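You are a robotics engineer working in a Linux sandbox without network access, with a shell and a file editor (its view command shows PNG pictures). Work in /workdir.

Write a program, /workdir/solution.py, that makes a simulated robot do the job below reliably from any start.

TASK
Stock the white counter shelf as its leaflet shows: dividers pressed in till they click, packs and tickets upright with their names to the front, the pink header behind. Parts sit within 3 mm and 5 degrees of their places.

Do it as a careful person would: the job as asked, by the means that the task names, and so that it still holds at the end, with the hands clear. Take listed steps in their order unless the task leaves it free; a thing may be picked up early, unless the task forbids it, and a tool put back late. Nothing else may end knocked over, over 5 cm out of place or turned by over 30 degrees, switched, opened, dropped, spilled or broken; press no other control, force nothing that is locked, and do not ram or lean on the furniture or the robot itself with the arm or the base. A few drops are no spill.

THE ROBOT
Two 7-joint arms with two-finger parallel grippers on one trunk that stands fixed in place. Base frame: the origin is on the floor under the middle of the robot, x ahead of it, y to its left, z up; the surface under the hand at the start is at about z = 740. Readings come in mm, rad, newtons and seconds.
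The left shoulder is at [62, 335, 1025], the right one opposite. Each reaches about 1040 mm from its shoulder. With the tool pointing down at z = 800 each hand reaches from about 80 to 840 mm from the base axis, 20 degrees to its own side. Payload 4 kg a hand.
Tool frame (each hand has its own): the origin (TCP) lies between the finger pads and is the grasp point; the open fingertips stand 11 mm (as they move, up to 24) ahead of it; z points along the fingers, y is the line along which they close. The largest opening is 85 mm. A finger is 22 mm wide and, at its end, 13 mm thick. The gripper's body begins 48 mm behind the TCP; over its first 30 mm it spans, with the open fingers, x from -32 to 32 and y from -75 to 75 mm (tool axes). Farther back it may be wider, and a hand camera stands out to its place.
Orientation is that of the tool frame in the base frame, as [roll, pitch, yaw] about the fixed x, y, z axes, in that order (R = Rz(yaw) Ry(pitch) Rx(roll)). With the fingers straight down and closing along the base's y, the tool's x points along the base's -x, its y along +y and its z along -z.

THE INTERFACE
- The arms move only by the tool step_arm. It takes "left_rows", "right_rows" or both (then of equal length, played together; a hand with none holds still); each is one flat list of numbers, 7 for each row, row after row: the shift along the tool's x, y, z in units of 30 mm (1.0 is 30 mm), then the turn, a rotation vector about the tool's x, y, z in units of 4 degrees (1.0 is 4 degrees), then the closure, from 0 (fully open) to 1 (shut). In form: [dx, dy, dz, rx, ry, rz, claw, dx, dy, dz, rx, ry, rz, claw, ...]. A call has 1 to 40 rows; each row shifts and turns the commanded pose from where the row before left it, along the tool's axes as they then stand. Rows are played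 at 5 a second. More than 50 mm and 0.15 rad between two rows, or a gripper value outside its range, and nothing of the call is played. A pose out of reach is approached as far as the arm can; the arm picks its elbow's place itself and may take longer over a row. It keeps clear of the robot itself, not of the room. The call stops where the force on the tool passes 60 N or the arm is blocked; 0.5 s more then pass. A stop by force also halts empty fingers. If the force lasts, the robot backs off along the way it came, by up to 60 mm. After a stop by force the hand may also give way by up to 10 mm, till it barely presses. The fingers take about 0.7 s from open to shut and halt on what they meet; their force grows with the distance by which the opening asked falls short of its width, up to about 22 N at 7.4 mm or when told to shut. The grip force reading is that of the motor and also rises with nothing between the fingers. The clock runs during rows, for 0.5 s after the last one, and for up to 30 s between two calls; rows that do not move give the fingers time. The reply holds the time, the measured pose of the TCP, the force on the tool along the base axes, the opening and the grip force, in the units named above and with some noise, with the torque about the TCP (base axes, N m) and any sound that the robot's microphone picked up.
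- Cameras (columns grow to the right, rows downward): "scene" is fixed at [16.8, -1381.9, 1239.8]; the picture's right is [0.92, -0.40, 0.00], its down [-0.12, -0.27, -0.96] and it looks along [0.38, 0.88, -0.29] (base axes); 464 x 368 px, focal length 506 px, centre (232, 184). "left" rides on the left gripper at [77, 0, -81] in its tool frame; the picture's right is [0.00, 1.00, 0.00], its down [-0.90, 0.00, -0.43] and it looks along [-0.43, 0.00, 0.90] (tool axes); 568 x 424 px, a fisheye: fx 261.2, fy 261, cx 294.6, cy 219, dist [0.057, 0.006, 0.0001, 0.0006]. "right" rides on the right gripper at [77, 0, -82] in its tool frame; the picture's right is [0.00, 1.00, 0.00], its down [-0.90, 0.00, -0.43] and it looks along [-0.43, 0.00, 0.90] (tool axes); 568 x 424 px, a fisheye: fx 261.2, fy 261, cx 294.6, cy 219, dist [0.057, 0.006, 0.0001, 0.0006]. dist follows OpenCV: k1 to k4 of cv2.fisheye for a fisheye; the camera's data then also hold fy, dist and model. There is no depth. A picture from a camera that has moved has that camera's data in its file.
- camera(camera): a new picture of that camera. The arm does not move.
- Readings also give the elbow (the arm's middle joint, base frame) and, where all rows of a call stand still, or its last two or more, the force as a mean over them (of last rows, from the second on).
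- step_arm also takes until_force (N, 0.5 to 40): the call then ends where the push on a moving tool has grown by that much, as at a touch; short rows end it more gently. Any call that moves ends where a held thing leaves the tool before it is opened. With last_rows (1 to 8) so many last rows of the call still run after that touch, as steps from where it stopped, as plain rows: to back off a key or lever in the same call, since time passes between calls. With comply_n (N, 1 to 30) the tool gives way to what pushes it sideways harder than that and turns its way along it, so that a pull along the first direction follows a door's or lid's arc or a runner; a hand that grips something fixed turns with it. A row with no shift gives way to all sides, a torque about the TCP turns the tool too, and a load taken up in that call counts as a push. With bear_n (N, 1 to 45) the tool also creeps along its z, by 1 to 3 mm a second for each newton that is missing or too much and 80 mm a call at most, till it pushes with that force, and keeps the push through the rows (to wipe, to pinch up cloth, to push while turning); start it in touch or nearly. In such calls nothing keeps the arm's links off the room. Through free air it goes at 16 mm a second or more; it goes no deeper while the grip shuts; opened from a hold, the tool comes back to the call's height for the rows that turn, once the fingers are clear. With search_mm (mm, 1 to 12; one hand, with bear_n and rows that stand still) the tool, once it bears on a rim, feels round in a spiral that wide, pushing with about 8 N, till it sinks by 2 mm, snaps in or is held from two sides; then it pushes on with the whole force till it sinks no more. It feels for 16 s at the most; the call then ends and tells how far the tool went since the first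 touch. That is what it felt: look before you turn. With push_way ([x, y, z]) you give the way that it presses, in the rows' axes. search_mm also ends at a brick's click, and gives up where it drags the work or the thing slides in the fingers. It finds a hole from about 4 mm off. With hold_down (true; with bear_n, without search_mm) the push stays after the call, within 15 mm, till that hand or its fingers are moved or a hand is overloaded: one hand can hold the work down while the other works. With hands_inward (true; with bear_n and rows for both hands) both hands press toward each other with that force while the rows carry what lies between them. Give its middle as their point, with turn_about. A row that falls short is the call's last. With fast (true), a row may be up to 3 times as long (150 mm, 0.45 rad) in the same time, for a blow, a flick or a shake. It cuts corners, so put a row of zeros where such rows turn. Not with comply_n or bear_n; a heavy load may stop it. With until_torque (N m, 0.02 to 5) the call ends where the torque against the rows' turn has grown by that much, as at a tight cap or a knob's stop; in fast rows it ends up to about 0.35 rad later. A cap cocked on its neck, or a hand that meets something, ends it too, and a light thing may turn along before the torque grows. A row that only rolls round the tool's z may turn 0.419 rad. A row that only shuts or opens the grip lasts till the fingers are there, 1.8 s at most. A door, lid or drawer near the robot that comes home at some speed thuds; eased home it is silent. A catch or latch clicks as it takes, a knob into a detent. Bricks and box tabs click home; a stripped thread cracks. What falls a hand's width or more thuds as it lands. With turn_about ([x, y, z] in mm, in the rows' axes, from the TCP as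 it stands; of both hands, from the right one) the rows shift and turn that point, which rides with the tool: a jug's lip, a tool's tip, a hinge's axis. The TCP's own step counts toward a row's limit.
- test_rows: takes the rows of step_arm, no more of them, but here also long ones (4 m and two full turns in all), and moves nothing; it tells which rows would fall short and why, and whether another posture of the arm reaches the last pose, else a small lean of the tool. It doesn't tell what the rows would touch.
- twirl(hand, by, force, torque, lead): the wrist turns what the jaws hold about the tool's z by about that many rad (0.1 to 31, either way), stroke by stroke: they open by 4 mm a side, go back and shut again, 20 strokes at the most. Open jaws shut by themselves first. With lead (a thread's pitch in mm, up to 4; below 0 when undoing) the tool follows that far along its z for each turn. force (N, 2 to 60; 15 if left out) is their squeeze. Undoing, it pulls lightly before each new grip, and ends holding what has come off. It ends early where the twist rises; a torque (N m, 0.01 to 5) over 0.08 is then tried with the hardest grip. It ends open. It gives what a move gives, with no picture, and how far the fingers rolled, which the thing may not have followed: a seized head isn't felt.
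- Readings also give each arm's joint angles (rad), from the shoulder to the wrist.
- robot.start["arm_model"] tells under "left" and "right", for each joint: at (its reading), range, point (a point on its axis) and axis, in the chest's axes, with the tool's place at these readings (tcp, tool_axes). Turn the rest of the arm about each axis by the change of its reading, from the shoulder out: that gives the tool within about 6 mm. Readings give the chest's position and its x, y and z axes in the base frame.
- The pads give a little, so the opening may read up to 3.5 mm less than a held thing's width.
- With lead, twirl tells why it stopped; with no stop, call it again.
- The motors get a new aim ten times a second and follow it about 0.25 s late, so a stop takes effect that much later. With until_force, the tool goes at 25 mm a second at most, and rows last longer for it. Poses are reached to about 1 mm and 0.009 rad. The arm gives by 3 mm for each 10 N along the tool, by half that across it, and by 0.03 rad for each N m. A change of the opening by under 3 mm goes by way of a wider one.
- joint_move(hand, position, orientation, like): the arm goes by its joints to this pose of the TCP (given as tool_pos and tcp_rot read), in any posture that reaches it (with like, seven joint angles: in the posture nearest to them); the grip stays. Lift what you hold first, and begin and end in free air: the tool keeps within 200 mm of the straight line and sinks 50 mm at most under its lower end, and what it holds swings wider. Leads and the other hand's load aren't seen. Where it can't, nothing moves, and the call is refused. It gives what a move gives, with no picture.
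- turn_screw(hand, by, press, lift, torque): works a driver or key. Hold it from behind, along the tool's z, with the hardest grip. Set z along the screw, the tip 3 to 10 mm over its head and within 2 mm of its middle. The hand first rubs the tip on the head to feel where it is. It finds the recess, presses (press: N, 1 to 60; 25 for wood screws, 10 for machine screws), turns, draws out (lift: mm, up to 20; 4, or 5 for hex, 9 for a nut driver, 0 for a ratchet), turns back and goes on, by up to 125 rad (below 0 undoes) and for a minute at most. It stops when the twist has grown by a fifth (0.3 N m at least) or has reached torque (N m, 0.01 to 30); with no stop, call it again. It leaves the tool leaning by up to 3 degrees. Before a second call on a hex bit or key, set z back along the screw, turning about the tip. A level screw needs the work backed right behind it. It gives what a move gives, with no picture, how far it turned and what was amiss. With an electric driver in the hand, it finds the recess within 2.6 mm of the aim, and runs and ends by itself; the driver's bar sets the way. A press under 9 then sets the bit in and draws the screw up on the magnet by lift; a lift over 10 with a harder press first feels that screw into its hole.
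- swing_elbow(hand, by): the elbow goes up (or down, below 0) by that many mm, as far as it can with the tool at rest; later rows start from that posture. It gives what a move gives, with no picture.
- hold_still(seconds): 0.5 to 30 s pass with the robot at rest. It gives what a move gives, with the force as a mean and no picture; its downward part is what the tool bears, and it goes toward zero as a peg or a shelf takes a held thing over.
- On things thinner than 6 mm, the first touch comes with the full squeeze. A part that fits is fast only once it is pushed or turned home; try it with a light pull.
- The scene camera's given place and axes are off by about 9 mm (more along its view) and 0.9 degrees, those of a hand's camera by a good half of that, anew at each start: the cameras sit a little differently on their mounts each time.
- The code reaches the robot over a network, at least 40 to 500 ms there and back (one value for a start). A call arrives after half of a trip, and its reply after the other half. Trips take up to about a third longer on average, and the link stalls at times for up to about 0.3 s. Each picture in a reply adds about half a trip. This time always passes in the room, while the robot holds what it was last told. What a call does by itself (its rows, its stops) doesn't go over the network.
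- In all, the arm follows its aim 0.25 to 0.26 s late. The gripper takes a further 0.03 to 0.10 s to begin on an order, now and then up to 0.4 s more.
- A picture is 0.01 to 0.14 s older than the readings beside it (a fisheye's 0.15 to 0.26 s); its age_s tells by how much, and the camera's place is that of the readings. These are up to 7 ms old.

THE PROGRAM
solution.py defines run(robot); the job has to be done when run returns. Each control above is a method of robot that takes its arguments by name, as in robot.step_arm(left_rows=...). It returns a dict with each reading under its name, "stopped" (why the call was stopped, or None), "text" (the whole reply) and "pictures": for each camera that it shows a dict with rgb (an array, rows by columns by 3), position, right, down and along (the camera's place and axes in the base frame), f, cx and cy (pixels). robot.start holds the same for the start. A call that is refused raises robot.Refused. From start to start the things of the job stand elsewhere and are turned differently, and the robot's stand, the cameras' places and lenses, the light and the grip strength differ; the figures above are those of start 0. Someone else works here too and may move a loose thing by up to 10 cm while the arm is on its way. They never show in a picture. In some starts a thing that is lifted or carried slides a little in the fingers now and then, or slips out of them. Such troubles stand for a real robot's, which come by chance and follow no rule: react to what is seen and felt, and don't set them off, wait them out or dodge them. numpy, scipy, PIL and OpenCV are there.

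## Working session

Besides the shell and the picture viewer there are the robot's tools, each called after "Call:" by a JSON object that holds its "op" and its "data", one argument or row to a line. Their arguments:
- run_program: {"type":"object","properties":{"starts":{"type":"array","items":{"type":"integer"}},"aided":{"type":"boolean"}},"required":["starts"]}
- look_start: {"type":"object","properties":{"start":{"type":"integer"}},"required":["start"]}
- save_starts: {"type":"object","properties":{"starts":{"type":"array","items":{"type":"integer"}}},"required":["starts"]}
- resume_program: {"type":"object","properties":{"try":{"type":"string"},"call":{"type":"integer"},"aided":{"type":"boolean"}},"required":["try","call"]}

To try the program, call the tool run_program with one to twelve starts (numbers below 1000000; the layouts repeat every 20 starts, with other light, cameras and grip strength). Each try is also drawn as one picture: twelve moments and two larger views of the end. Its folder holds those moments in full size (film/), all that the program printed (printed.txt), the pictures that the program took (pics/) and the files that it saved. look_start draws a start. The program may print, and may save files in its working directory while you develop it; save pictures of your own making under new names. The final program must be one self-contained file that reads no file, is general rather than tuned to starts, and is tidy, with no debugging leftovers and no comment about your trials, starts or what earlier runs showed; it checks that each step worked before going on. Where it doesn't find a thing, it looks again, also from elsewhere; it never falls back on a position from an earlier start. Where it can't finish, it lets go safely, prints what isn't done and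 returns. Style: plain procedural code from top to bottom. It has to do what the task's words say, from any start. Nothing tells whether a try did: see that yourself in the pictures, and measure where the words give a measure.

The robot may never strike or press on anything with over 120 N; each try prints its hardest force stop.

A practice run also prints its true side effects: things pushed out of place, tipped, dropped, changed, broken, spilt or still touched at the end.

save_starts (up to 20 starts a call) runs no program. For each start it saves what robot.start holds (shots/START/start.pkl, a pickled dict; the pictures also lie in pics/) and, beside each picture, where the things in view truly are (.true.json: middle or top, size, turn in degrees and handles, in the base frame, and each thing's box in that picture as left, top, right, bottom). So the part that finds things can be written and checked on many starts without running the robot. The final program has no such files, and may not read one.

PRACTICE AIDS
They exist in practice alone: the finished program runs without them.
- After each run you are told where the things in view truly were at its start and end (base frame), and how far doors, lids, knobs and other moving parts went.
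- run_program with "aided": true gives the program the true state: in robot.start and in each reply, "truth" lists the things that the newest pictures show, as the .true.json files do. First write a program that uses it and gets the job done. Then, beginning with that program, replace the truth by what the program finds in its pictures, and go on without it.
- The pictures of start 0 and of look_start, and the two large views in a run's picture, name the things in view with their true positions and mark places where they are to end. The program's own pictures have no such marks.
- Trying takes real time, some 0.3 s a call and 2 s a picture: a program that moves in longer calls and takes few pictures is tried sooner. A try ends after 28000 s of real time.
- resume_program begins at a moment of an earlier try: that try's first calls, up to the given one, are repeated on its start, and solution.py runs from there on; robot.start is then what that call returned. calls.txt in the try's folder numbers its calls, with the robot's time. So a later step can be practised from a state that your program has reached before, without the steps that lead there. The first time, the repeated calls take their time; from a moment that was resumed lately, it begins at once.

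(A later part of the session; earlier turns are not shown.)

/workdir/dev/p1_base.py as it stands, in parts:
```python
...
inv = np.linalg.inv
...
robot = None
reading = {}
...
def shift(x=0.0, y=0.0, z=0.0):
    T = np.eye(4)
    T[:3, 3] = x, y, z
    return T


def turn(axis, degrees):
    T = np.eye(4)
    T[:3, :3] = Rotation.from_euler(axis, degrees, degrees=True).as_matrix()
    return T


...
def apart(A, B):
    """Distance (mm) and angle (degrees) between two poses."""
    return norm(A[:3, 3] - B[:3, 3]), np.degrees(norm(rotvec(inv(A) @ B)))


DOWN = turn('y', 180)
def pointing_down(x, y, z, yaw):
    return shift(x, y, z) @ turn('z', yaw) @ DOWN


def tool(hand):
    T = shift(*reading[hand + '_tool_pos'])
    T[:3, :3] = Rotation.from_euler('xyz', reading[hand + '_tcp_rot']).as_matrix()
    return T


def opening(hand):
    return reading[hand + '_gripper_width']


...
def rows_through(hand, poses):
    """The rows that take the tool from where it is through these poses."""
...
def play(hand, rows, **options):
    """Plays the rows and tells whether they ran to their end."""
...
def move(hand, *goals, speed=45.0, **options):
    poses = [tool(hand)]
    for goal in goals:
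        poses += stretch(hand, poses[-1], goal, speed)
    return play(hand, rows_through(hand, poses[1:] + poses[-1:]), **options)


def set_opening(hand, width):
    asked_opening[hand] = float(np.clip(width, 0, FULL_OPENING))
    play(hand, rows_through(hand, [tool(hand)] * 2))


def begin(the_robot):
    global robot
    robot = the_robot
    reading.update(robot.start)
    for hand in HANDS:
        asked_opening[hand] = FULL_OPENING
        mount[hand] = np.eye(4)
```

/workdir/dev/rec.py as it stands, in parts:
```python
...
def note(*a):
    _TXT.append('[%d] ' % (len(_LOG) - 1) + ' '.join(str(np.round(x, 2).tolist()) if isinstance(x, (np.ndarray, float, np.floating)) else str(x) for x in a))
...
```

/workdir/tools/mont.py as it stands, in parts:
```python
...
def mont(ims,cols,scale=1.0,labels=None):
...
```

```bash
cd /workdir; ls; ls dev tools runs; cat dev/p1_base.py; cat dev/rec.py; cat dev/x4.py
```

```text
dev
pics
runs
shots
solution.py
start0
tools
view
dev:
p1_base.py
rec.py
x1.py
x2.py
x3.py
x4.py
xlib.py

runs:
002_start1
003_start0
004_start0
005_start0
005_start1
005_start2
005_start3
008_start14
008_start15
008_start22
008_start33
008_start39
008_start45
008_start48
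008_start52

tools:
ba.py
geo.py
mont.py
shelffit.py
shelfmeas.py
truth.py
import numpy as np
import cv2
from scipy.spatial.transform import Rotation

inv = np.linalg.inv
norm = np.linalg.norm

FULL_OPENING = 85.0
HANDS = ('right', 'left')
YAW_MIDDLE = {'right': -135.0, 'left': 150.0}

robot = None
reading = {}
asked_opening = {}
mount = {}


def shift(x=0.0, y=0.0, z=0.0):
    T = np.eye(4)
    T[:3, 3] = x, y, z
    return T


def turn(axis, degrees):
    T = np.eye(4)
    T[:3, :3] = Rotation.from_euler(axis, degrees, degrees=True).as_matrix()
    return T


def twist(v):
    """The pose given by a shift (mm) and a rotation vector (rad)."""
    T = shift(*v[:3])
    T[:3, :3] = cv2.Rodrigues(np.array(v[3:6], float))[0]
    return T


def rotvec(T):
    return Rotation.from_matrix(T[:3, :3]).as_rotvec()


def apply(T, points):
    return np.asarray(points, float) @ T[:3, :3].T + T[:3, 3]


def heading(T):
    """The turn about the vertical, in degrees, judged by the pose's y axis."""
    return np.degrees(np.arctan2(-T[0, 1], T[1, 1]))


def apart(A, B):
    """Distance (mm) and angle (degrees) between two poses."""
    return norm(A[:3, 3] - B[:3, 3]), np.degrees(norm(rotvec(inv(A) @ B)))


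DOWN = turn('y', 180)


def pointing_down(x, y, z, yaw):
    return shift(x, y, z) @ turn('z', yaw) @ DOWN


def tool(hand):
    T = shift(*reading[hand + '_tool_pos'])
    T[:3, :3] = Rotation.from_euler('xyz', reading[hand + '_tcp_rot']).as_matrix()
    return T


def opening(hand):
    return reading[hand + '_gripper_width']


def wrist_yaw(hand, T):
    """The tool's heading, counted within the one turn that this wrist can make."""
    return (heading(T) - YAW_MIDDLE[hand] + 180) % 360 - 180 + YAW_MIDDLE[hand]


def stretch(hand, A, B, speed):
    """Poses, one a row, that lead straight from A to B and start and end gently."""
    yaw_a, yaw_b = wrist_yaw(hand, A), wrist_yaw(hand, B)
    lean_a, lean_b = turn('z', -yaw_a) @ A, turn('z', -yaw_b) @ B
    lean = rotvec(inv(lean_a) @ lean_b)
    length = max(norm(B[:3, 3] - A[:3, 3]), 320 * (np.radians(abs(yaw_b - yaw_a)) + norm(lean)))
    sizes = np.ones(1)
    while sizes.sum() < length:
        k = np.arange(len(sizes) + 1)
        sizes = np.minimum(speed, np.minimum(6 * 2.0 ** k, 1.5 * 2.0 ** k[::-1]))
    poses = []
    for s in np.cumsum(sizes) / sizes.sum():
        T = turn('z', yaw_a + s * (yaw_b - yaw_a)) @ lean_a @ twist(np.r_[0, 0, 0, s * lean])
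        T[:3, 3] = A[:3, 3] + s * (B[:3, 3] - A[:3, 3])
        poses.append(T)
    return poses


def rows_through(hand, poses):
    """The rows that take the tool from where it is through these poses."""
    rows = []
    for A, B in zip([tool(hand)] + poses, poses):
        step = inv(A) @ B
        closure = 1 - asked_opening[hand] / FULL_OPENING
        rows.append([*(step[:3, 3] / 30), *(np.degrees(rotvec(step)) / 4), closure])
    return rows


def play(hand, rows, **options):
    """Plays the rows and tells whether they ran to their end."""
    for i in range(0, len(rows), 40):
        flat = [float(v) for row in rows[i:i + 40] for v in row]
        reply = robot.step_arm(**{hand + '_rows': flat}, **options)
        reading.clear()
        reading.update(reply)
        if reply['stopped']:
            return False
    return True


def move(hand, *goals, speed=45.0, **options):
    poses = [tool(hand)]
    for goal in goals:
        poses += stretch(hand, poses[-1], goal, speed)
    return play(hand, rows_through(hand, poses[1:] + poses[-1:]), **options)


def set_opening(hand, width):
    asked_opening[hand] = float(np.clip(width, 0, FULL_OPENING))
    play(hand, rows_through(hand, [tool(hand)] * 2))


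def begin(the_robot):
    global robot
    robot = the_robot
    reading.update(robot.start)
    for hand in HANDS:
        asked_opening[hand] = FULL_OPENING
        mount[hand] = np.eye(4)


# ---- development recorder (not part of the final program) ----
import pickle as _pickle, traceback as _tb, builtins as _b
_LOG = []
_TXT = []
def note(*a):
    _TXT.append('[%d] ' % (len(_LOG) - 1) + ' '.join(str(np.round(x, 2).tolist()) if isinstance(x, (np.ndarray, float, np.floating)) else str(x) for x in a))
class _Rec:
    def __init__(self, r):
        self._r = r; self.start = r.start; self.Refused = r.Refused
        _LOG.append(('start', {}, r.start))
    def __getattr__(self, name):
        def f(**kw):
            try:
                out = getattr(self._r, name)(**kw)
            except self._r.Refused as e:
                _LOG.append((name, kw, {'refused': str(e)})); note('REFUSED', name, e); raise
            _LOG.append((name, kw, out))
            extra = [l for l in out['text'].split('\n') if not l.startswith(('t:', 'left', 'right', 'chest', 'taken'))]
            if name != 'test_rows' and (extra or out.get('stopped')): note('   >>', out.get('stopped'), extra)
            return out
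        return f
_run = run
def run(robot):
    try:
        _run(_Rec(robot))
    except Exception:
        _TXT.append(_tb.format_exc()); print(_tb.format_exc()[-700:])
    finally:
        _pickle.dump(_LOG, open('log.pkl', 'wb')); open('notes.txt', 'w').write('\n'.join(_TXT) + '\n')
def run(r):
    begin(r)
    T=r.start['truth']; T=T['things'] if isinstance(T,dict) else T
    sx,sy=[t for t in T if 'shelf' in t['name']][0]['centre'][:2]
    def go(h,yaw,x,y,z):
        G=pointing_down(x,y,z,yaw); move(h,G); robot.camera(camera=h); note(h,yaw,x,y,z,apart(G,tool(h)),reading[h+'_joint angles'])
    go('left',10,450,250,1020)
    go('right',0,450,-230,1020)
    move('left',pointing_down(330,430,1020,45))
    for yaw,dx,dy,z in((0,0,-110,890),(0,0,90,890),(0,-150,150,880),(-90,-20,100,890),(-180,-50,0,910),(-90,0,-130,900),(-90,-180,-150,890),(0,-130,-90,890),(0,-60,-330,940),(0,110,-350,940),(-90,0,-450,940)):
        go('right',yaw,sx+dx,sy+dy,z)
    move('right',pointing_down(380,-480,1020,-20))
    for yaw,dx,dy,z in((10,-60,350,940),(10,90,330,940),(10,0,130,890),(90,0,150,900),(180,-50,170,910),(90,0,420,940)):
        go('left',yaw,sx+dx,sy+dy,z)
    for h,G in (('left',[pointing_down(900,400,900,90)]),('right',[pointing_down(292,-375,800,-90)]),('right',[pointing_down(400,-375,900,-90),pointing_down(400,-375,900,-200),pointing_down(400,-375,900,-310)]),('right',[pointing_down(500,-375,900,0)])):
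        o=robot.test_rows(**{h+'_rows':[float(v) for row in rows_through(h,G) for v in row]}); note({k:v for k,v in o.items() if k not in('truth','pictures')})
```

```bash
cd /workdir; cat tools/geo.py tools/shelffit.py tools/mont.py tools/truth.py
```

```text
import numpy as np, cv2, pickle
from scipy.spatial.transform import Rotation as Rot
def cam_of(pic,corr=None):
    C=np.c_[pic['right'],pic['down'],pic['along']]; u,s,vt=np.linalg.svd(C); C=u@vt
    p=np.array(pic['position'],float)
    K=[pic['f'],pic.get('fy',pic['f']),pic['cx'],pic['cy'],*pic.get('dist',[0]*4)]
    K=np.array(K,float)
    if corr is not None:
        p=p+C@corr[:3]; C=C@Rot.from_rotvec(corr[3:6]).as_matrix()
        if len(corr)>6: K[:2]*=1+corr[6]; K[2:4]+=corr[7:9]; K[4]+=corr[9]
    return p,C,K
def proj(cam,P):
    p,C,K=cam; Q=(np.asarray(P,float)-p)@C
    r=np.hypot(Q[...,0],Q[...,1])+1e-12; t=np.arctan2(r,Q[...,2]); t2=t*t
    d=t*(1+t2*(K[4]+t2*(K[5]+t2*(K[6]+t2*K[7]))))/r
    return np.stack([K[0]*d*Q[...,0]+K[2],K[1]*d*Q[...,1]+K[3]],-1)
def rays(cam,uv):
    p,C,K=cam; uv=np.asarray(uv,float)
    a=(uv[...,0]-K[2])/K[0]; b=(uv[...,1]-K[3])/K[1]; d=np.hypot(a,b)+1e-12; t=d.copy()
    for _ in range(8):
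        t2=t*t; t=t-(t*(1+t2*(K[4]+t2*(K[5]+t2*(K[6]+t2*K[7]))))-d)/(1+t2*(3*K[4]+t2*(5*K[5]+t2*(7*K[6]+9*t2*K[7]))))
    return np.stack([np.sin(t)*a/d,np.sin(t)*b/d,np.cos(t)],-1)@C.T
def tri(cams,uvs):
    A=np.zeros((3,3));b=np.zeros(3)
    for c,uv in zip(cams,uvs):
        d=rays(c,uv);M=np.eye(3)-np.outer(d,d);A+=M;b+=M@c[0]
    return np.linalg.solve(A,b)
def ortho(img,cam,o,ex,ey,xs,ys,interp=cv2.INTER_CUBIC):
    P=np.asarray(o,float)+xs[None,:,None]*np.asarray(ex,float)+ys[:,None,None]*np.asarray(ey,float)
    uv=proj(cam,P).astype(np.float32)
    return cv2.remap(img,uv[...,0],uv[...,1],interp)
import sys; sys.path.insert(0,'/workdir/tools')
from geo import *
from mont import mont
from scipy.optimize import least_squares
P0=dict(pitch=96,g=7,floor=19,v0=-60,v1=65,fw=4,fz=28,W=196,sw=4,sz=59,bz=75,back=78,hz=91,hw=94,hv0=66,hv1=77.5,hs=91.5,hs0=69,hs1=74.5,pz=22,pw=31.5,pv0=-77,pv1=-68,ps=29,ps0=-74.8,ps1=-70.2,lz=10,front=-78,sv=-64)
def model(q):
    B=[];E=[]
    def edge(a,b,d,name): E.append((np.array(a,float),np.array(b,float),np.array(d,float),name))
    def rect(u0,u1,v0,v1,z,s,name,which='lrfb'):
        if 'l' in which: edge((u0,v0,z),(u0,v1,z),(s,0,0),name+'l')
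        if 'r' in which: edge((u1,v0,z),(u1,v1,z),(-s,0,0),name+'r')
        if 'f' in which: edge((u0,v0,z),(u1,v0,z),(0,s,0),name+'f')
        if 'b' in which: edge((u0,v1,z),(u1,v1,z),(0,-s,0),name+'b')
    W=q['W']
    B+=[(-W,W,q['front'],q['back'],0,q['lz']),(-W,W,q['v0']-q['fw'],q['v0'],0,q['fz']),(-W,W,q['v1'],q['back'],0,q['bz']),(-q['hw'],q['hw'],q['hv0'],q['hv1'],0,q['hz']),(-W,W,q['v0'],q['v1'],0,q['floor'])]
    for k in(-1,0,1): rect(k*q['pitch']-q['g'],k*q['pitch']+q['g'],q['v0']+5,q['v1']-5,q['floor'],-1,'groove','lr')
    rect(-W+8,W-8,q['v0']-q['fw'],q['v0'],q['fz'],1,'fwall','fb')
    rect(-W,W,q['front'],-66,q['lz'],1,'ledge','lrf')
    for s in(-1,1):
        a,b=sorted((s*W,s*(W-q['sw'])));B.append((a,b,q['sv'],q['v1'],0,q['sz'])); rect(a,b,q['sv'],q['v1']-3,q['sz'],1,'side','lr')
        a,b=sorted((s*W,s*(q['hw']+4)));rect(a,b,q['v1'],q['back'],q['bz'],1,'bwall','fb'+('l' if s<0 else 'r'))
        edge((s*W,q['sv'],q['fz']+3),(s*W,q['sv'],q['sz']),(0,1,0),'sidev')
    rect(-q['hw'],q['hw'],q['hv0'],q['hv1'],q['hz'],1,'hp');rect(-q['hs'],q['hs'],q['hs0'],q['hs1'],q['hz'],-1,'hs')
    for k in(-1.5,-.5,.5,1.5):
        c=k*q['pitch'];B.append((c-q['pw'],c+q['pw'],q['pv0'],q['pv1'],0,q['pz']))
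        rect(c-q['pw'],c+q['pw'],q['pv0'],q['pv1'],q['pz'],1,'pk');rect(c-q['ps'],c+q['ps'],q['ps0'],q['ps1'],q['pz'],-1,'ps')
    return np.array(B,float),E
def samples(q,counts=None):
    B,E=model(q);P=[];T=[];D=[];N=[];cn=[]
    for i,(a,b,d,name) in enumerate(E):
        n=counts[i] if counts else max(2,int(np.linalg.norm(b-a)/6));cn.append(n)
        t=(np.arange(n)+1)/(n+1);P.append(a+t[:,None]*(b-a));T+=[(b-a)/np.linalg.norm(b-a)]*n;D+=[d]*n;N+=[name]*n
    return B,np.concatenate(P),np.array(T),np.array(D),np.array(N),cn
def hidden(P,eye,B):
    d=eye-P;d[d==0]=1e-9;lo=(B[:,0::2][None]+.25-P[:,None])/d[:,None];hi=(B[:,1::2][None]-.25-P[:,None])/d[:,None]
    t0=np.minimum(lo,hi).max(2);t1=np.maximum(lo,hi).min(2)
    return ((t1>np.maximum(t0,0))&(t0<1)).any(1)
def world(x,P): return P@Rot.from_euler('z',x[3],degrees=True).as_matrix().T+x[:3]
def find(g,mask,cam,x,q,cn,R):
    B,P,T,D,N,_=samples(q,cn)
    Rm=Rot.from_euler('z',x[3],degrees=True).as_matrix()
    ok=~hidden(P,(cam[0]-x[:3])@Rm,B)
    uv=proj(cam,world(x,P));t=proj(cam,world(x,P+T))-uv;t/=np.linalg.norm(t,axis=1)[:,None];n=t[:,::-1]*[1,-1]
    s=((proj(cam,world(x,P+D))-uv)*n).sum(1);n*=np.sign(s)[:,None];ok&=abs(s)>0.3
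    o=np.arange(-R-.5,R+.51,.25);S=(uv[:,None]+o[None,:,None]*n[:,None]).astype(np.float32)
    pr=sum(cv2.remap(g,(S+k*t[:,None]).astype(np.float32),None,cv2.INTER_CUBIC) for k in(-1,0,1))/3
    ok&=cv2.remap(mask,S,None,cv2.INTER_NEAREST).all(1)
    gr=pr[:,4:]-pr[:,:-4];o=o[2:-2];k=gr.argmax(1);ok&=(k>0)&(k<len(o)-1);k=k.clip(1,len(o)-2);i=np.arange(len(k))
    a,b,c=gr[i,k-1],gr[i,k],gr[i,k+1];off=o[k]+.25*.5*(a-c)/(a-2*b+c-1e-9);ok&=b>5
    return np.flatnonzero(ok),(uv+off[:,None]*n)[ok],n[ok],N[ok]
if __name__=='__main__':
    L=pickle.load(open('/workdir/runs/004_start0/log.pkl','rb')); corr=np.load('/workdir/runs/004_start0/corr_right.npy')
    G=np.array([l['pic']['rgb'].mean(2) for l in L]);mask=cv2.erode((np.percentile(G,80,axis=0)>85).astype(np.uint8),np.ones((9,9),np.uint8))
    L=[L[i] for i in list(range(1,28))]
    g=[l['pic']['rgb'][...,2].astype(np.float32) for l in L]
    q=dict(P0);x=np.array([503.8,-153,740,-93.]);cn=samples(q)[-1];keys=[k for k in q if k not in('front',)]
    for it,(R,free,nc) in enumerate([(4,0,6),(3,1,6),(2,1,6),(1.5,1,6),(2,1,6),(2,1,10)]):
        corr=np.r_[corr,np.zeros(nc-len(corr))]
        F=[find(g[i],mask,cam_of(l['pic'],corr),x,q,cn,R) for i,l in enumerate(L)]
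        def unpack(z):
            qq=dict(q)
            if free: qq.update(zip(keys,z[3+nc:]))
            return np.array([z[0],z[1],740,z[2]]),z[3:3+nc],qq
        def res(z,split=False):
            xx,cc,qq=unpack(z);W=world(xx,samples(qq,cn)[1])
            r=[((proj(cam_of(l['pic'],cc),W[f[0]])-f[1])*f[2]).sum(1) for l,f in zip(L,F)]
            return r if split else np.concatenate(r)
        z=np.r_[x[[0,1,3]],corr,[q[k] for k in keys] if free else []]
        for _ in range(6):
            r=res(z);J=np.array([(res(z+d*1e-4)-r)/1e-4 for d in np.eye(len(z))]).T;w=1/(1+(r/0.4)**2)
            z=z-np.linalg.solve(J.T@(J*w[:,None])+np.eye(len(z))*0.5,J.T@(w*r))
        x,corr,q=unpack(z);r=res(z)
        print(len(r),'med',np.median(abs(r)).round(3),x.round(2),corr.round(4))
        if it>=4: print({k:round(float(v),2) for k,v in q.items()})
        if it==4:
            np.save('/workdir/view/corr0.npy',corr);pickle.dump((x,q),open('/workdir/view/shelf0.pkl','wb'))
            N=np.concatenate([f[3] for f in F]);print({str(n):(int((N==n).sum()),round(float(np.median(r[N==n])),2),round(float(np.median(abs(r[N==n]))),2)) for n in sorted(set(N))})
            print([round(float(np.median(abs(a))),2) for a in res(z,True)])
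    out=[]
    for i in(1,7,20,26):
        im=cv2.resize(L[i]['pic']['rgb'][...,::-1],None,fx=1.7,fy=1.7,interpolation=cv2.INTER_CUBIC)
        for p in proj(cam_of(L[i]['pic'],corr),world(x,samples(q,cn)[1]))[F[i][0]]: cv2.circle(im,tuple(np.round(((p+.5)*1.7-.5)*16).astype(int)),14,(0,0,255),-1,cv2.LINE_AA,4)
        out.append(im)
    cv2.imwrite('/workdir/view/a.png',mont(out,2))
import cv2,numpy as np,sys
def mont(ims,cols,scale=1.0,labels=None):
    ims=[cv2.imread(i) if isinstance(i,str) else i for i in ims]
    ims=[cv2.resize(i,None,fx=scale,fy=scale,interpolation=cv2.INTER_CUBIC if scale>1 else cv2.INTER_AREA) for i in ims]
    ims=[i if i.ndim==3 else cv2.cvtColor(i,cv2.COLOR_GRAY2BGR) for i in ims]
    h=max(i.shape[0] for i in ims);w=max(i.shape[1] for i in ims)
    rows=(len(ims)+cols-1)//cols
    out=np.zeros((rows*h,cols*w,3),np.uint8)
    for k,i in enumerate(ims):
        r,c=divmod(k,cols); out[r*h:r*h+i.shape[0],c*w:c*w+i.shape[1]]=i
        if labels: cv2.putText(out,str(labels[k]),(c*w+4,r*h+16),0,0.55,(0,255,0),1,cv2.LINE_AA)
    return out
if __name__=='__main__':
    cv2.imwrite(sys.argv[1],mont(sys.argv[4:],int(sys.argv[2]),float(sys.argv[3]),[s.split('/')[-1] for s in sys.argv[4:]]))
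import json,glob,sys
def truth(s):
    out={}
    for c in ['scene','right','left']:
        d=json.load(open(f'/workdir/shots/{s}/pics/000_{c}.true.json'))
        for t in d['things']:
            out[(t['name'],tuple(t['centre']))]=t
    return sorted(out.values(),key=lambda t:(t['name'],t['centre'][1]))
if __name__=='__main__':
    for s in map(int,sys.argv[1:]):
        print('start',s)
        for t in truth(s):
            print('  ',t['name'],t['centre'],t['size'],t['yaw'],t['tilt'],{k:v for k,v in t.items() if k not in('name','centre','size','yaw','tilt','box','foot_top_z')} or '')
```

```bash
cd /workdir; cat > tools/ld.py <<'E'
import pickle,numpy as np
def load(run): return pickle.load(open(f'/workdir/runs/{run}/log.pkl','rb'))
def pics(L):
    out=[]
    for i,(m,kw,r) in enumerate(L):
        if m=='camera': out.append((i,kw['camera'],r['pictures'][kw['camera']],r))
    return out
E
python -c "
import sys;sys.path.insert(0,'tools')
from ld import *;from mont import mont;import cv2
L=load('008_start14');P=pics(L)
print(len(P),P[0][2].keys(),P[0][3].keys());print(L[0][2].keys());print(L[0][2]['truth'])
cv2.imwrite('view/a.png',mont([p[2]['rgb'][...,::-1] for p in P[:12]],3,1,[str(i)+p[1] for i,p in enumerate(P)]))
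cv2.imwrite('view/b.png',mont([p[2]['rgb'][...,::-1] for p in P[12:]],3,1,[str(i+12)+p[1] for i,p in enumerate(P[12:])]))
"
```

```text
19 dict_keys(['position', 'right', 'down', 'along', 'f', 'cx', 'cy', 'fy', 'dist', 'model', 'age_s', 'rgb']) dict_keys(['stopped', 'text', 'taken', 'truth', 'pictures'])
dict_keys(['stopped', 'text', 't', 'left_tool_pos', 'left_tcp_rot', 'left_ft_force', 'left_wrist_torque', 'left_gripper_width', 'left_grasp_force', 'left_joint angles', 'left_elbow', 'right_tool_pos', 'right_tcp_rot', 'right_ft_force', 'right_wrist_torque', 'right_gripper_width', 'right_grasp_force', 'right_joint angles', 'right_elbow', 'chest position', 'chest axes', 'truth', 'pictures', 'arm_model'])
[{'name': 'counter shelf', 'centre': [623.0, -103.0, 785.0], 'size': [392.0, 156.0, 91.0], 'yaw': -90.0, 'tilt': 0, 'foot_top_z': [740.0, 831.0]}, {'name': 'white travel pack', 'centre': [760.0, 236.0, 776.0], 'size': [84.0, 44.0, 71.0], 'yaw': -87.0, 'tilt': 0, 'foot_top_z': [740.0, 811.0]}, {'name': 'white travel pack', 'centre': [488.0, -345.0, 776.0], 'size': [84.0, 44.0, 71.0], 'yaw': -107.0, 'tilt': 0, 'foot_top_z': [740.0, 811.0]}, {'name': 'white lane ticket', 'centre': [387.0, 48.0, 766.0], 'size': [56.0, 3.0, 36.0], 'yaw': -90.0, 'tilt': 0, 'foot_top_z': [748.0, 784.0]}, {'name': 'yellow travel pack', 'centre': [712.0, -377.0, 776.0], 'size': [84.0, 43.0, 72.0], 'yaw': 55.0, 'tilt': 0, 'foot_top_z': [740.0, 812.0]}, {'name': 'yellow travel pack', 'centre': [465.0, 132.0, 776.0], 'size': [84.0, 43.0, 72.0], 'yaw': -77.0, 'tilt': 0, 'foot_top_z': [740.0, 812.0]}, {'name': 'yellow lane ticket', 'centre': [387.0, 198.0, 766.0], 'size': [56.0, 3.0, 36.0], 'yaw': -90.0, 'tilt': 0, 'foot_top_z': [748.0, 784.0]}, {'name': 'blue travel pack', 'centre': [512.0, -477.0, 776.0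], 'size': [84.0, 44.0, 71.0], 'yaw': -8.0, 'tilt': 0, 'foot_top_z': [740.0, 811.0]}, {'name': 'blue travel pack', 'centre': [586.0, 195.0, 776.0], 'size': [84.0, 44.0, 71.0], 'yaw': -124.0, 'tilt': 0, 'foot_top_z': [740.0, 811.0]}, {'name': 'blue lane ticket', 'centre': [387.0, -27.0, 766.0], 'size': [56.0, 3.0, 36.0], 'yaw': -90.0, 'tilt': 0, 'foot_top_z': [748.0, 784.0]}, {'name': 'black travel pack', 'centre': [482.0, 297.0, 776.0], 'size': [84.0, 44.0, 72.0], 'yaw': 87.0, 'tilt': 0, 'foot_top_z': [740.0, 812.0]}, {'name': 'black travel pack', 'centre': [620.0, -375.0, 776.0], 'size': [84.0, 44.0, 72.0], 'yaw': 90.0, 'tilt': 0, 'foot_top_z': [740.0, 812.0]}, {'name': 'black lane ticket', 'centre': [387.0, 123.0, 766.0], 'size': [56.0, 3.0, 36.0], 'yaw': -90.0, 'tilt': 0, 'foot_top_z': [748.0, 784.0]}, {'name': 'pink header board', 'centre': [392.0, -425.0, 779.0], 'size': [180.0, 4.0, 62.0], 'yaw': -90.0, 'tilt': 0, 'foot_top_z': [748.0, 810.0]}, {'name': 'lane divider', 'centre': [420.0, -157.0, 766.0], 'size': [12.0, 123.0, 52.0], 'yaw': -87.0, 'tilt': 0, 'foot_top_z': [740.0, 792.0]}, {'name': 'lane divider', 'centre': [450.0, -95.0, 766.0], 'size': [12.0, 123.0, 52.0], 'yaw': -74.0, 'tilt': 0, 'foot_top_z': [740.0, 792.0]}]
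```

View /workdir/view/a.png

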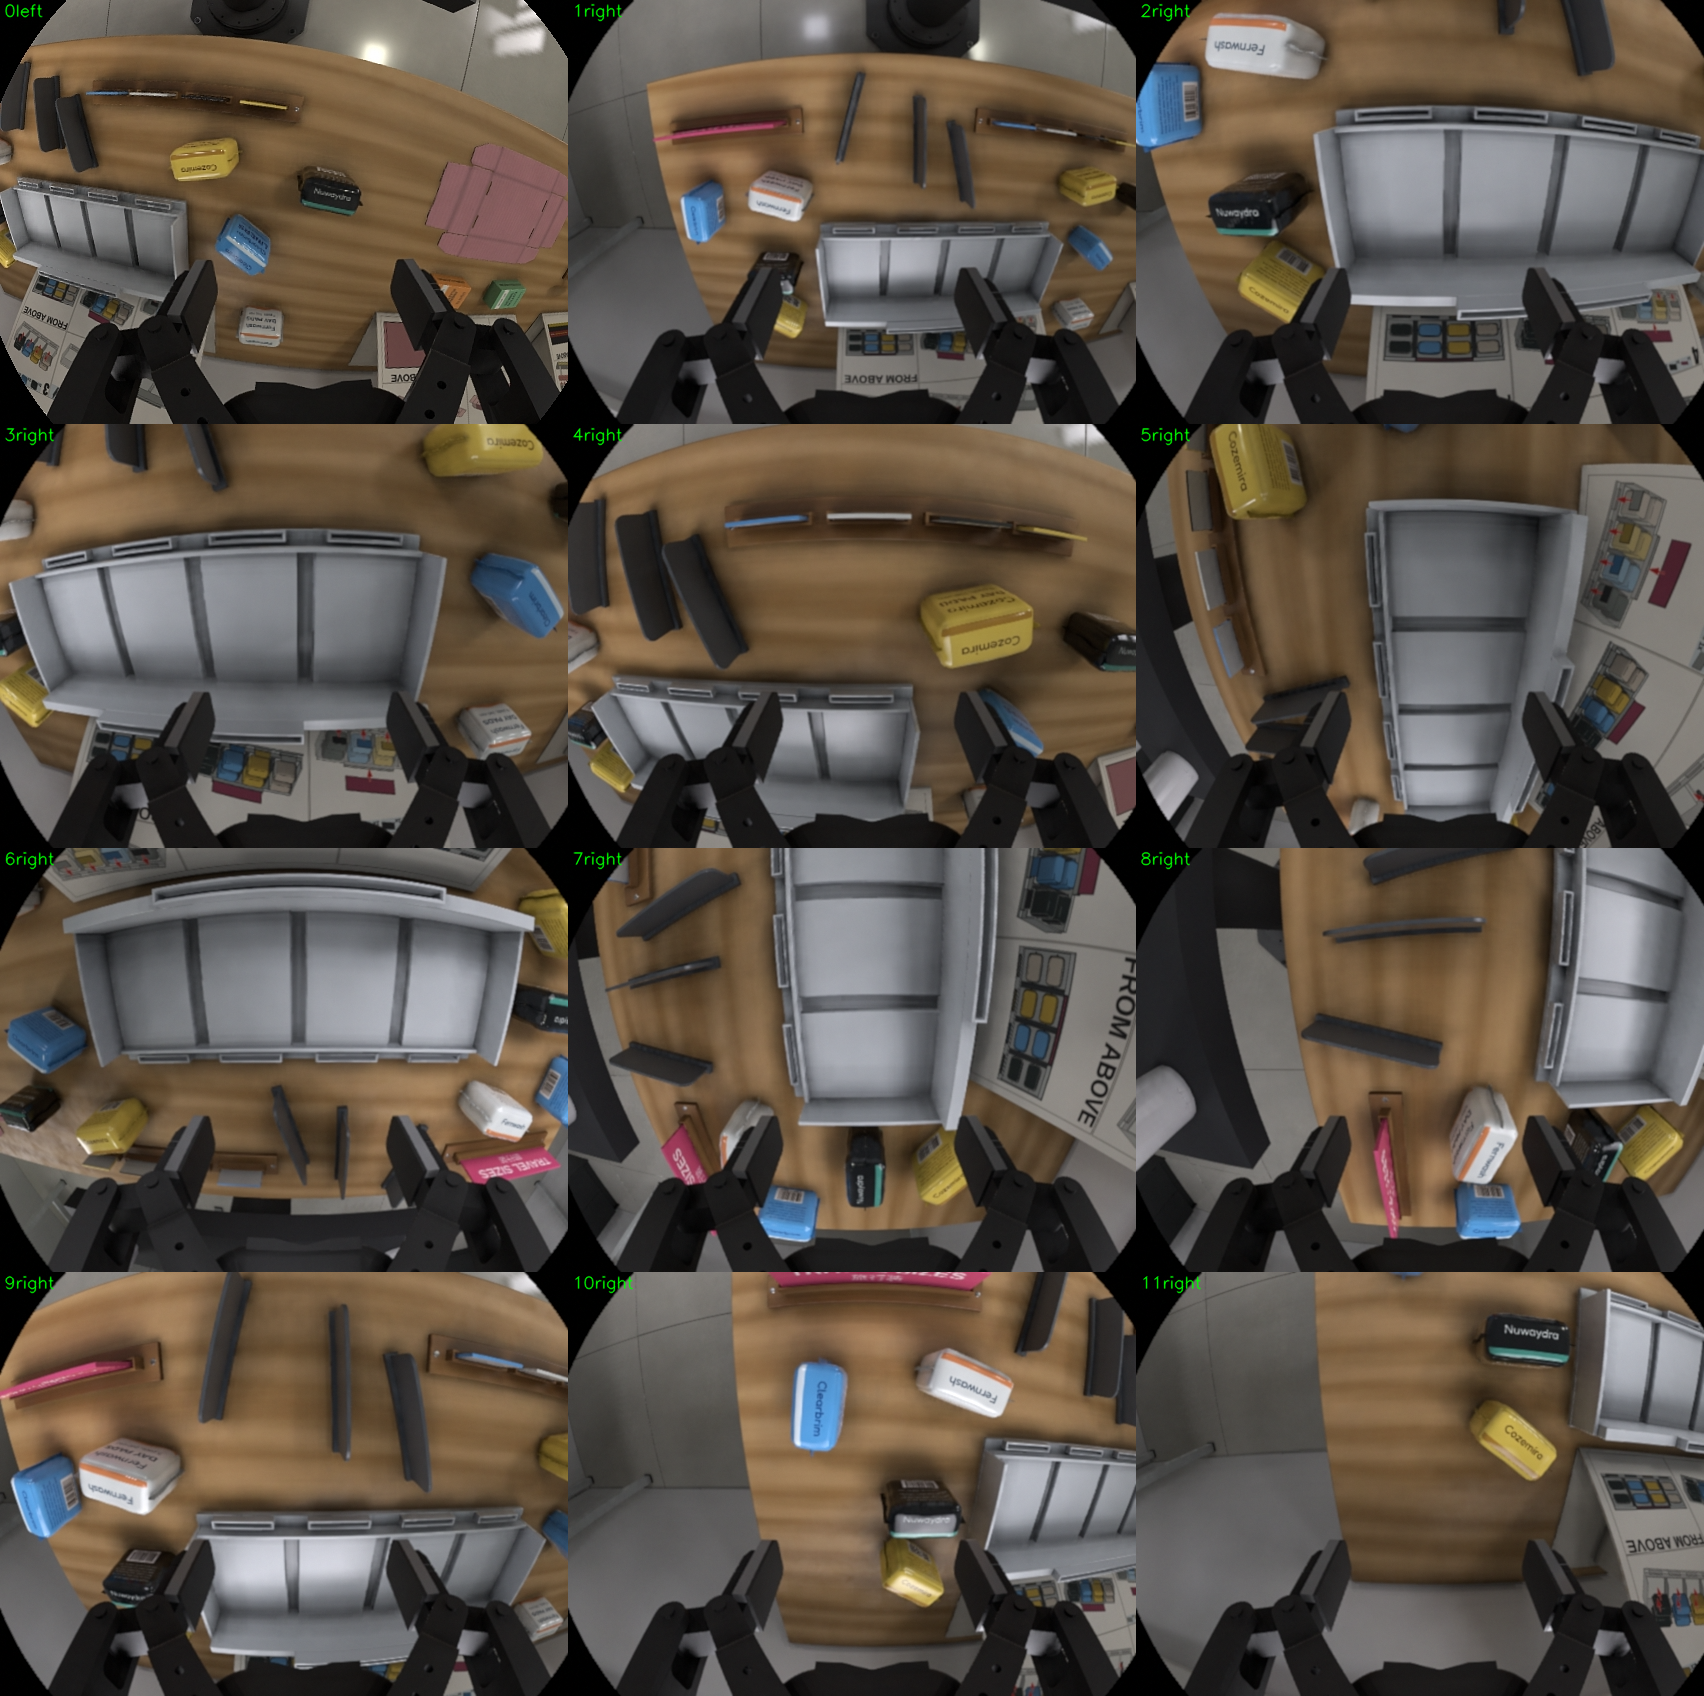

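View /workdir/view/b.png

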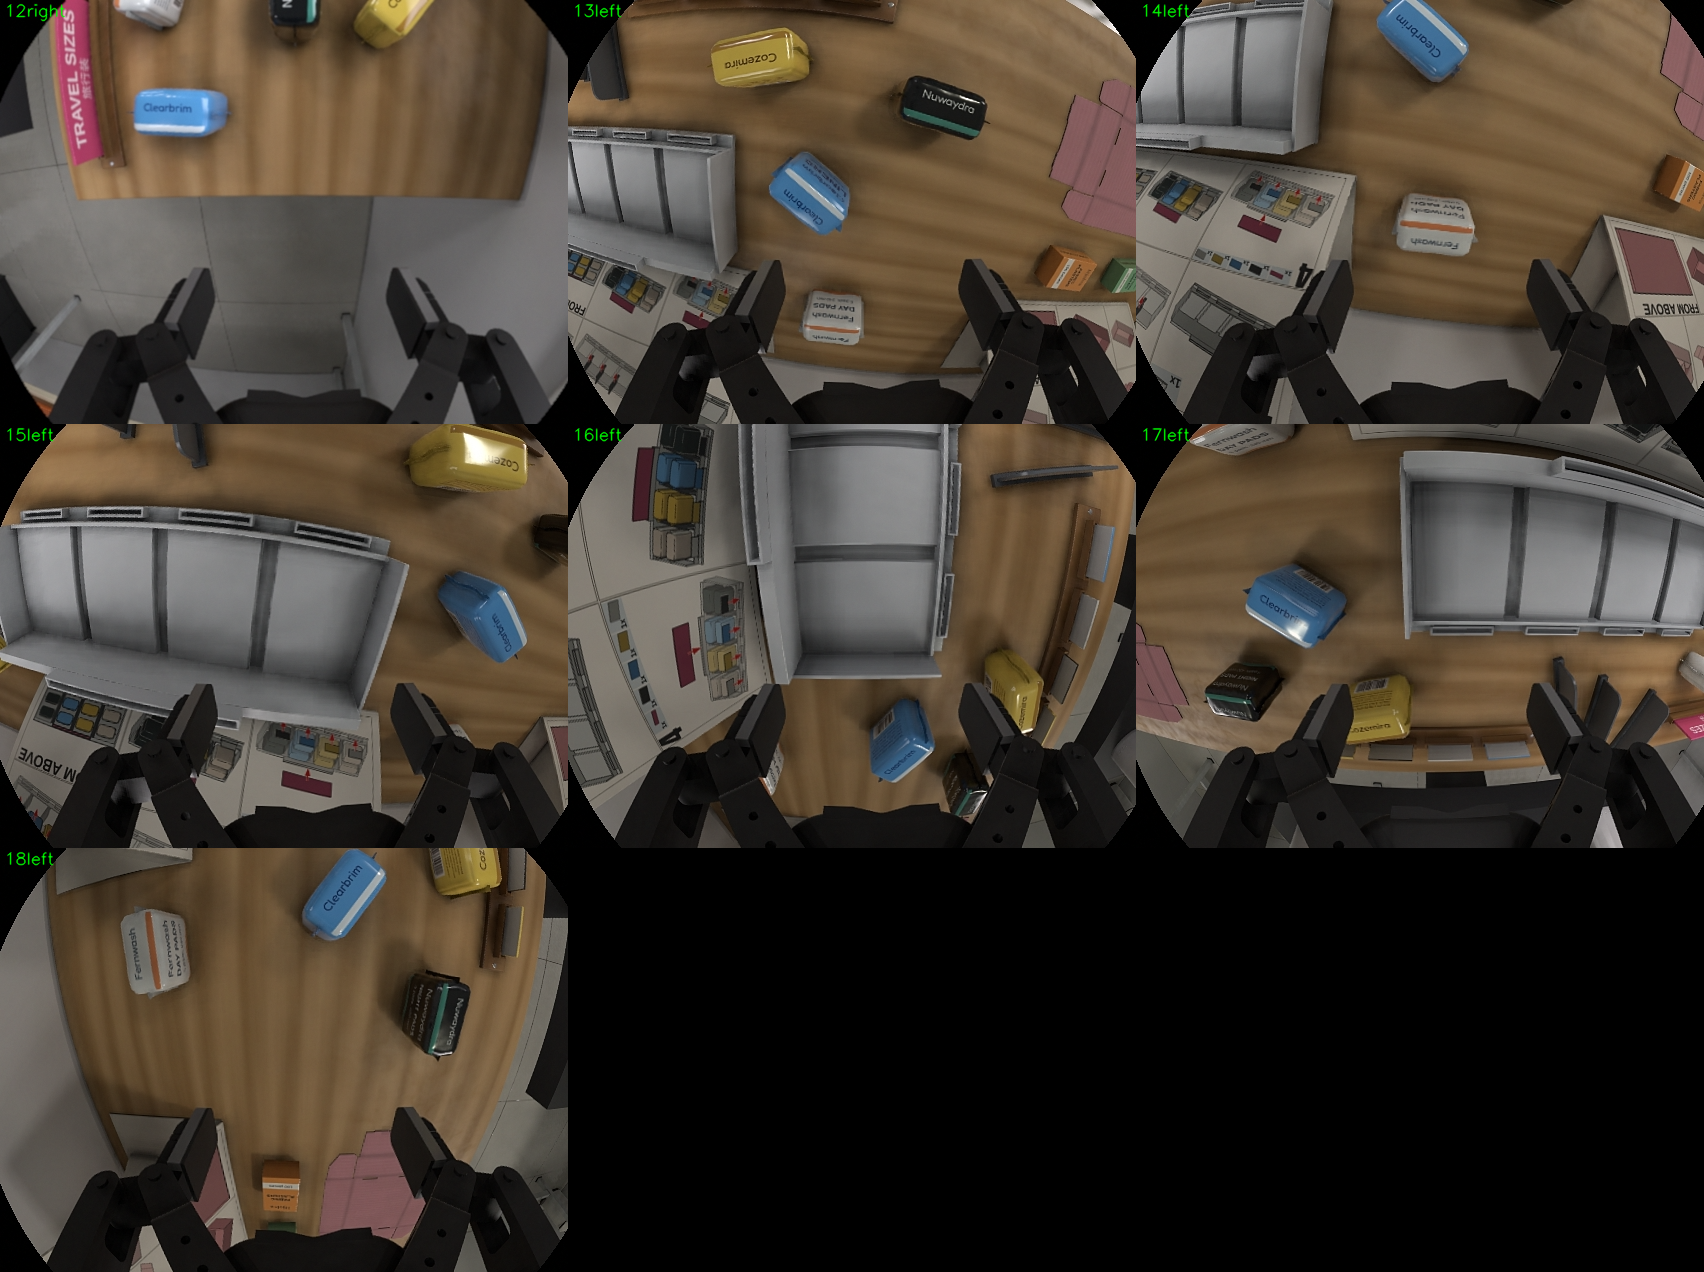

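```bash
cd /workdir; python tools/truth.py 0; cat > dev/x5.py <<'E'
def F(h): return np.array(reading[h+'_ft_force'])
def settle(h,G,tol=0.35):
    for k in range(5):
        if apart(tool(h),G)[0]<tol and apart(tool(h),G)[1]<0.35: break
        move(h,G)
    note('settled',k,apart(tool(h),G))
def run(r):
    begin(r); h='right'
    T=r.start['truth']
    S=shift(506.85,-151.6,740)@turn('z',-93.12)
    def pose(t,z=None): return shift(t['centre'][0],t['centre'][1],t['foot_top_z'][0])@turn('z',t['yaw'])
    move('left',pointing_down(330,430,1020,45))
    D=[t for t in T if 'divider' in t['name']]
    for t,u in zip(D,(0,-96)):
        g=shift(0,0,48)@turn('z',90)@DOWN
        G=pose(t)@g
        set_opening(h,24)
        move(h,shift(z=100)@G); move(h,G); robot.camera(camera=h)
        set_opening(h,0); note('grip',opening(h),reading[h+'_grasp_force'],F(h))
        move(h,shift(z=110)@G); robot.camera(camera=h)
        P=S@shift(u,0,21.5)@g
        move(h,shift(z=90)@P,P); settle(h,P); robot.camera(camera=h)
        for k in range(16):
            play(h,rows_through(h,[shift(z=-k-1.)@P]*3))
            note('z',(inv(S)@tool(h)@inv(g))[:3,3],F(h),np.array(reading[h+'_wrist_torque']))
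            if F(h)[2]>32: break
        set_opening(h,20); move(h,shift(z=90)@P); robot.camera(camera=h)
    # pack
    t=[t for t in T if 'pack' in t['name'] and t['centre'][1]<-250][0]; note(t)
    for z in (80,75,70,60,45):
        G=pose(t)@shift(0,0,z)@DOWN
        set_opening(h,65); move(h,shift(z=60)@G) if z==80 else None; move(h,G); set_opening(h,0); note('pack z',z,opening(h),reading[h+'_grasp_force'],F(h)); robot.camera(camera=h)
    set_opening(h,65); move(h,shift(z=100)@G)
    t=[t for t in T if 'white lane' in t['name']][0]; note(t)
    g=shift(0,0,36)@turn('z',90)@DOWN; G=pose(t)@g
    set_opening(h,64); move(h,shift(z=120)@G); move(h,G); robot.camera(camera=h); set_opening(h,0); note('ticket',opening(h),reading[h+'_grasp_force'],F(h))
    move(h,shift(z=120)@G); robot.camera(camera=h)
    P=S@shift(-144,-75,23.5)@g
    move(h,shift(z=90)@P,P); settle(h,P); robot.camera(camera=h)
    for k in range(16):
        play(h,rows_through(h,[shift(z=-k-1.)@P]*3))
        note('z',(inv(S)@tool(h)@inv(g))[:3,3],F(h),np.array(reading[h+'_wrist_torque']))
        if F(h)[2]>6: break
    set_opening(h,64); move(h,shift(z=90)@P); robot.camera(camera=h)
    t=[t for t in T if 'header' in t['name']][0]; note(t)
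    g=shift(0,0,58)@DOWN; G=pose(t)@g
    set_opening(h,24); move(h,shift(z=120)@G); move(h,G); robot.camera(camera=h); set_opening(h,0); note('header',opening(h),reading[h+'_grasp_force'],F(h))
    move(h,shift(z=130)@G); robot.camera(camera=h)
    P=S@shift(0,67.9,92.5)@g
    move(h,shift(z=30)@P,P); settle(h,P); robot.camera(camera=h)
    for k in range(30):
        play(h,rows_through(h,[shift(z=-k-1.)@P]*3))
        note('z',(inv(S)@tool(h)@inv(g))[:3,3],F(h),np.array(reading[h+'_wrist_torque']))
        if F(h)[2]>6: break
    set_opening(h,24); move(h,shift(z=90)@P); robot.camera(camera=h)
E
cat dev/p1_base.py dev/x5.py dev/rec.py > solution.py
```

```text
start 0
   black lane ticket [287.0, 73.0, 766.0] [56.0, 3.0, 36.0] -90.0 0 
   black travel pack [521.0, -431.0, 776.0] [84.0, 44.0, 72.0] -60.0 0 
   black travel pack [444.0, 268.0, 776.0] [84.0, 44.0, 72.0] 85.0 0 
   blue lane ticket [287.0, -77.0, 766.0] [56.0, 3.0, 36.0] -90.0 0 
   blue travel pack [447.0, -547.0, 776.0] [84.0, 44.0, 71.0] -80.0 0 
   blue travel pack [552.0, 118.0, 776.0] [84.0, 44.0, 71.0] -108.0 0 
   counter shelf [505.0, -152.0, 785.0] [392.0, 156.0, 91.0] -93.0 0 
   lane divider [325.0, -245.0, 766.0] [12.0, 123.0, 52.0] -89.0 0 
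   lane divider [307.0, -185.0, 766.0] [12.0, 123.0, 52.0] -103.0 0 
   pink header board [292.0, -475.0, 779.0] [180.0, 4.0, 62.0] -90.0 0 
   white lane ticket [287.0, -2.0, 766.0] [56.0, 3.0, 36.0] -90.0 0 
   white travel pack [412.0, -422.0, 776.0] [84.0, 44.0, 71.0] 171.0 0 
   white travel pack [542.0, 261.0, 776.0] [84.0, 44.0, 71.0] -68.0 0 
   yellow lane ticket [287.0, 148.0, 766.0] [56.0, 3.0, 36.0] -90.0 0 
   yellow travel pack [634.0, -508.0, 776.0] [84.0, 43.0, 72.0] 81.0 0 
   yellow travel pack [440.0, 152.0, 776.0] [84.0, 43.0, 72.0] 13.0 0 
```

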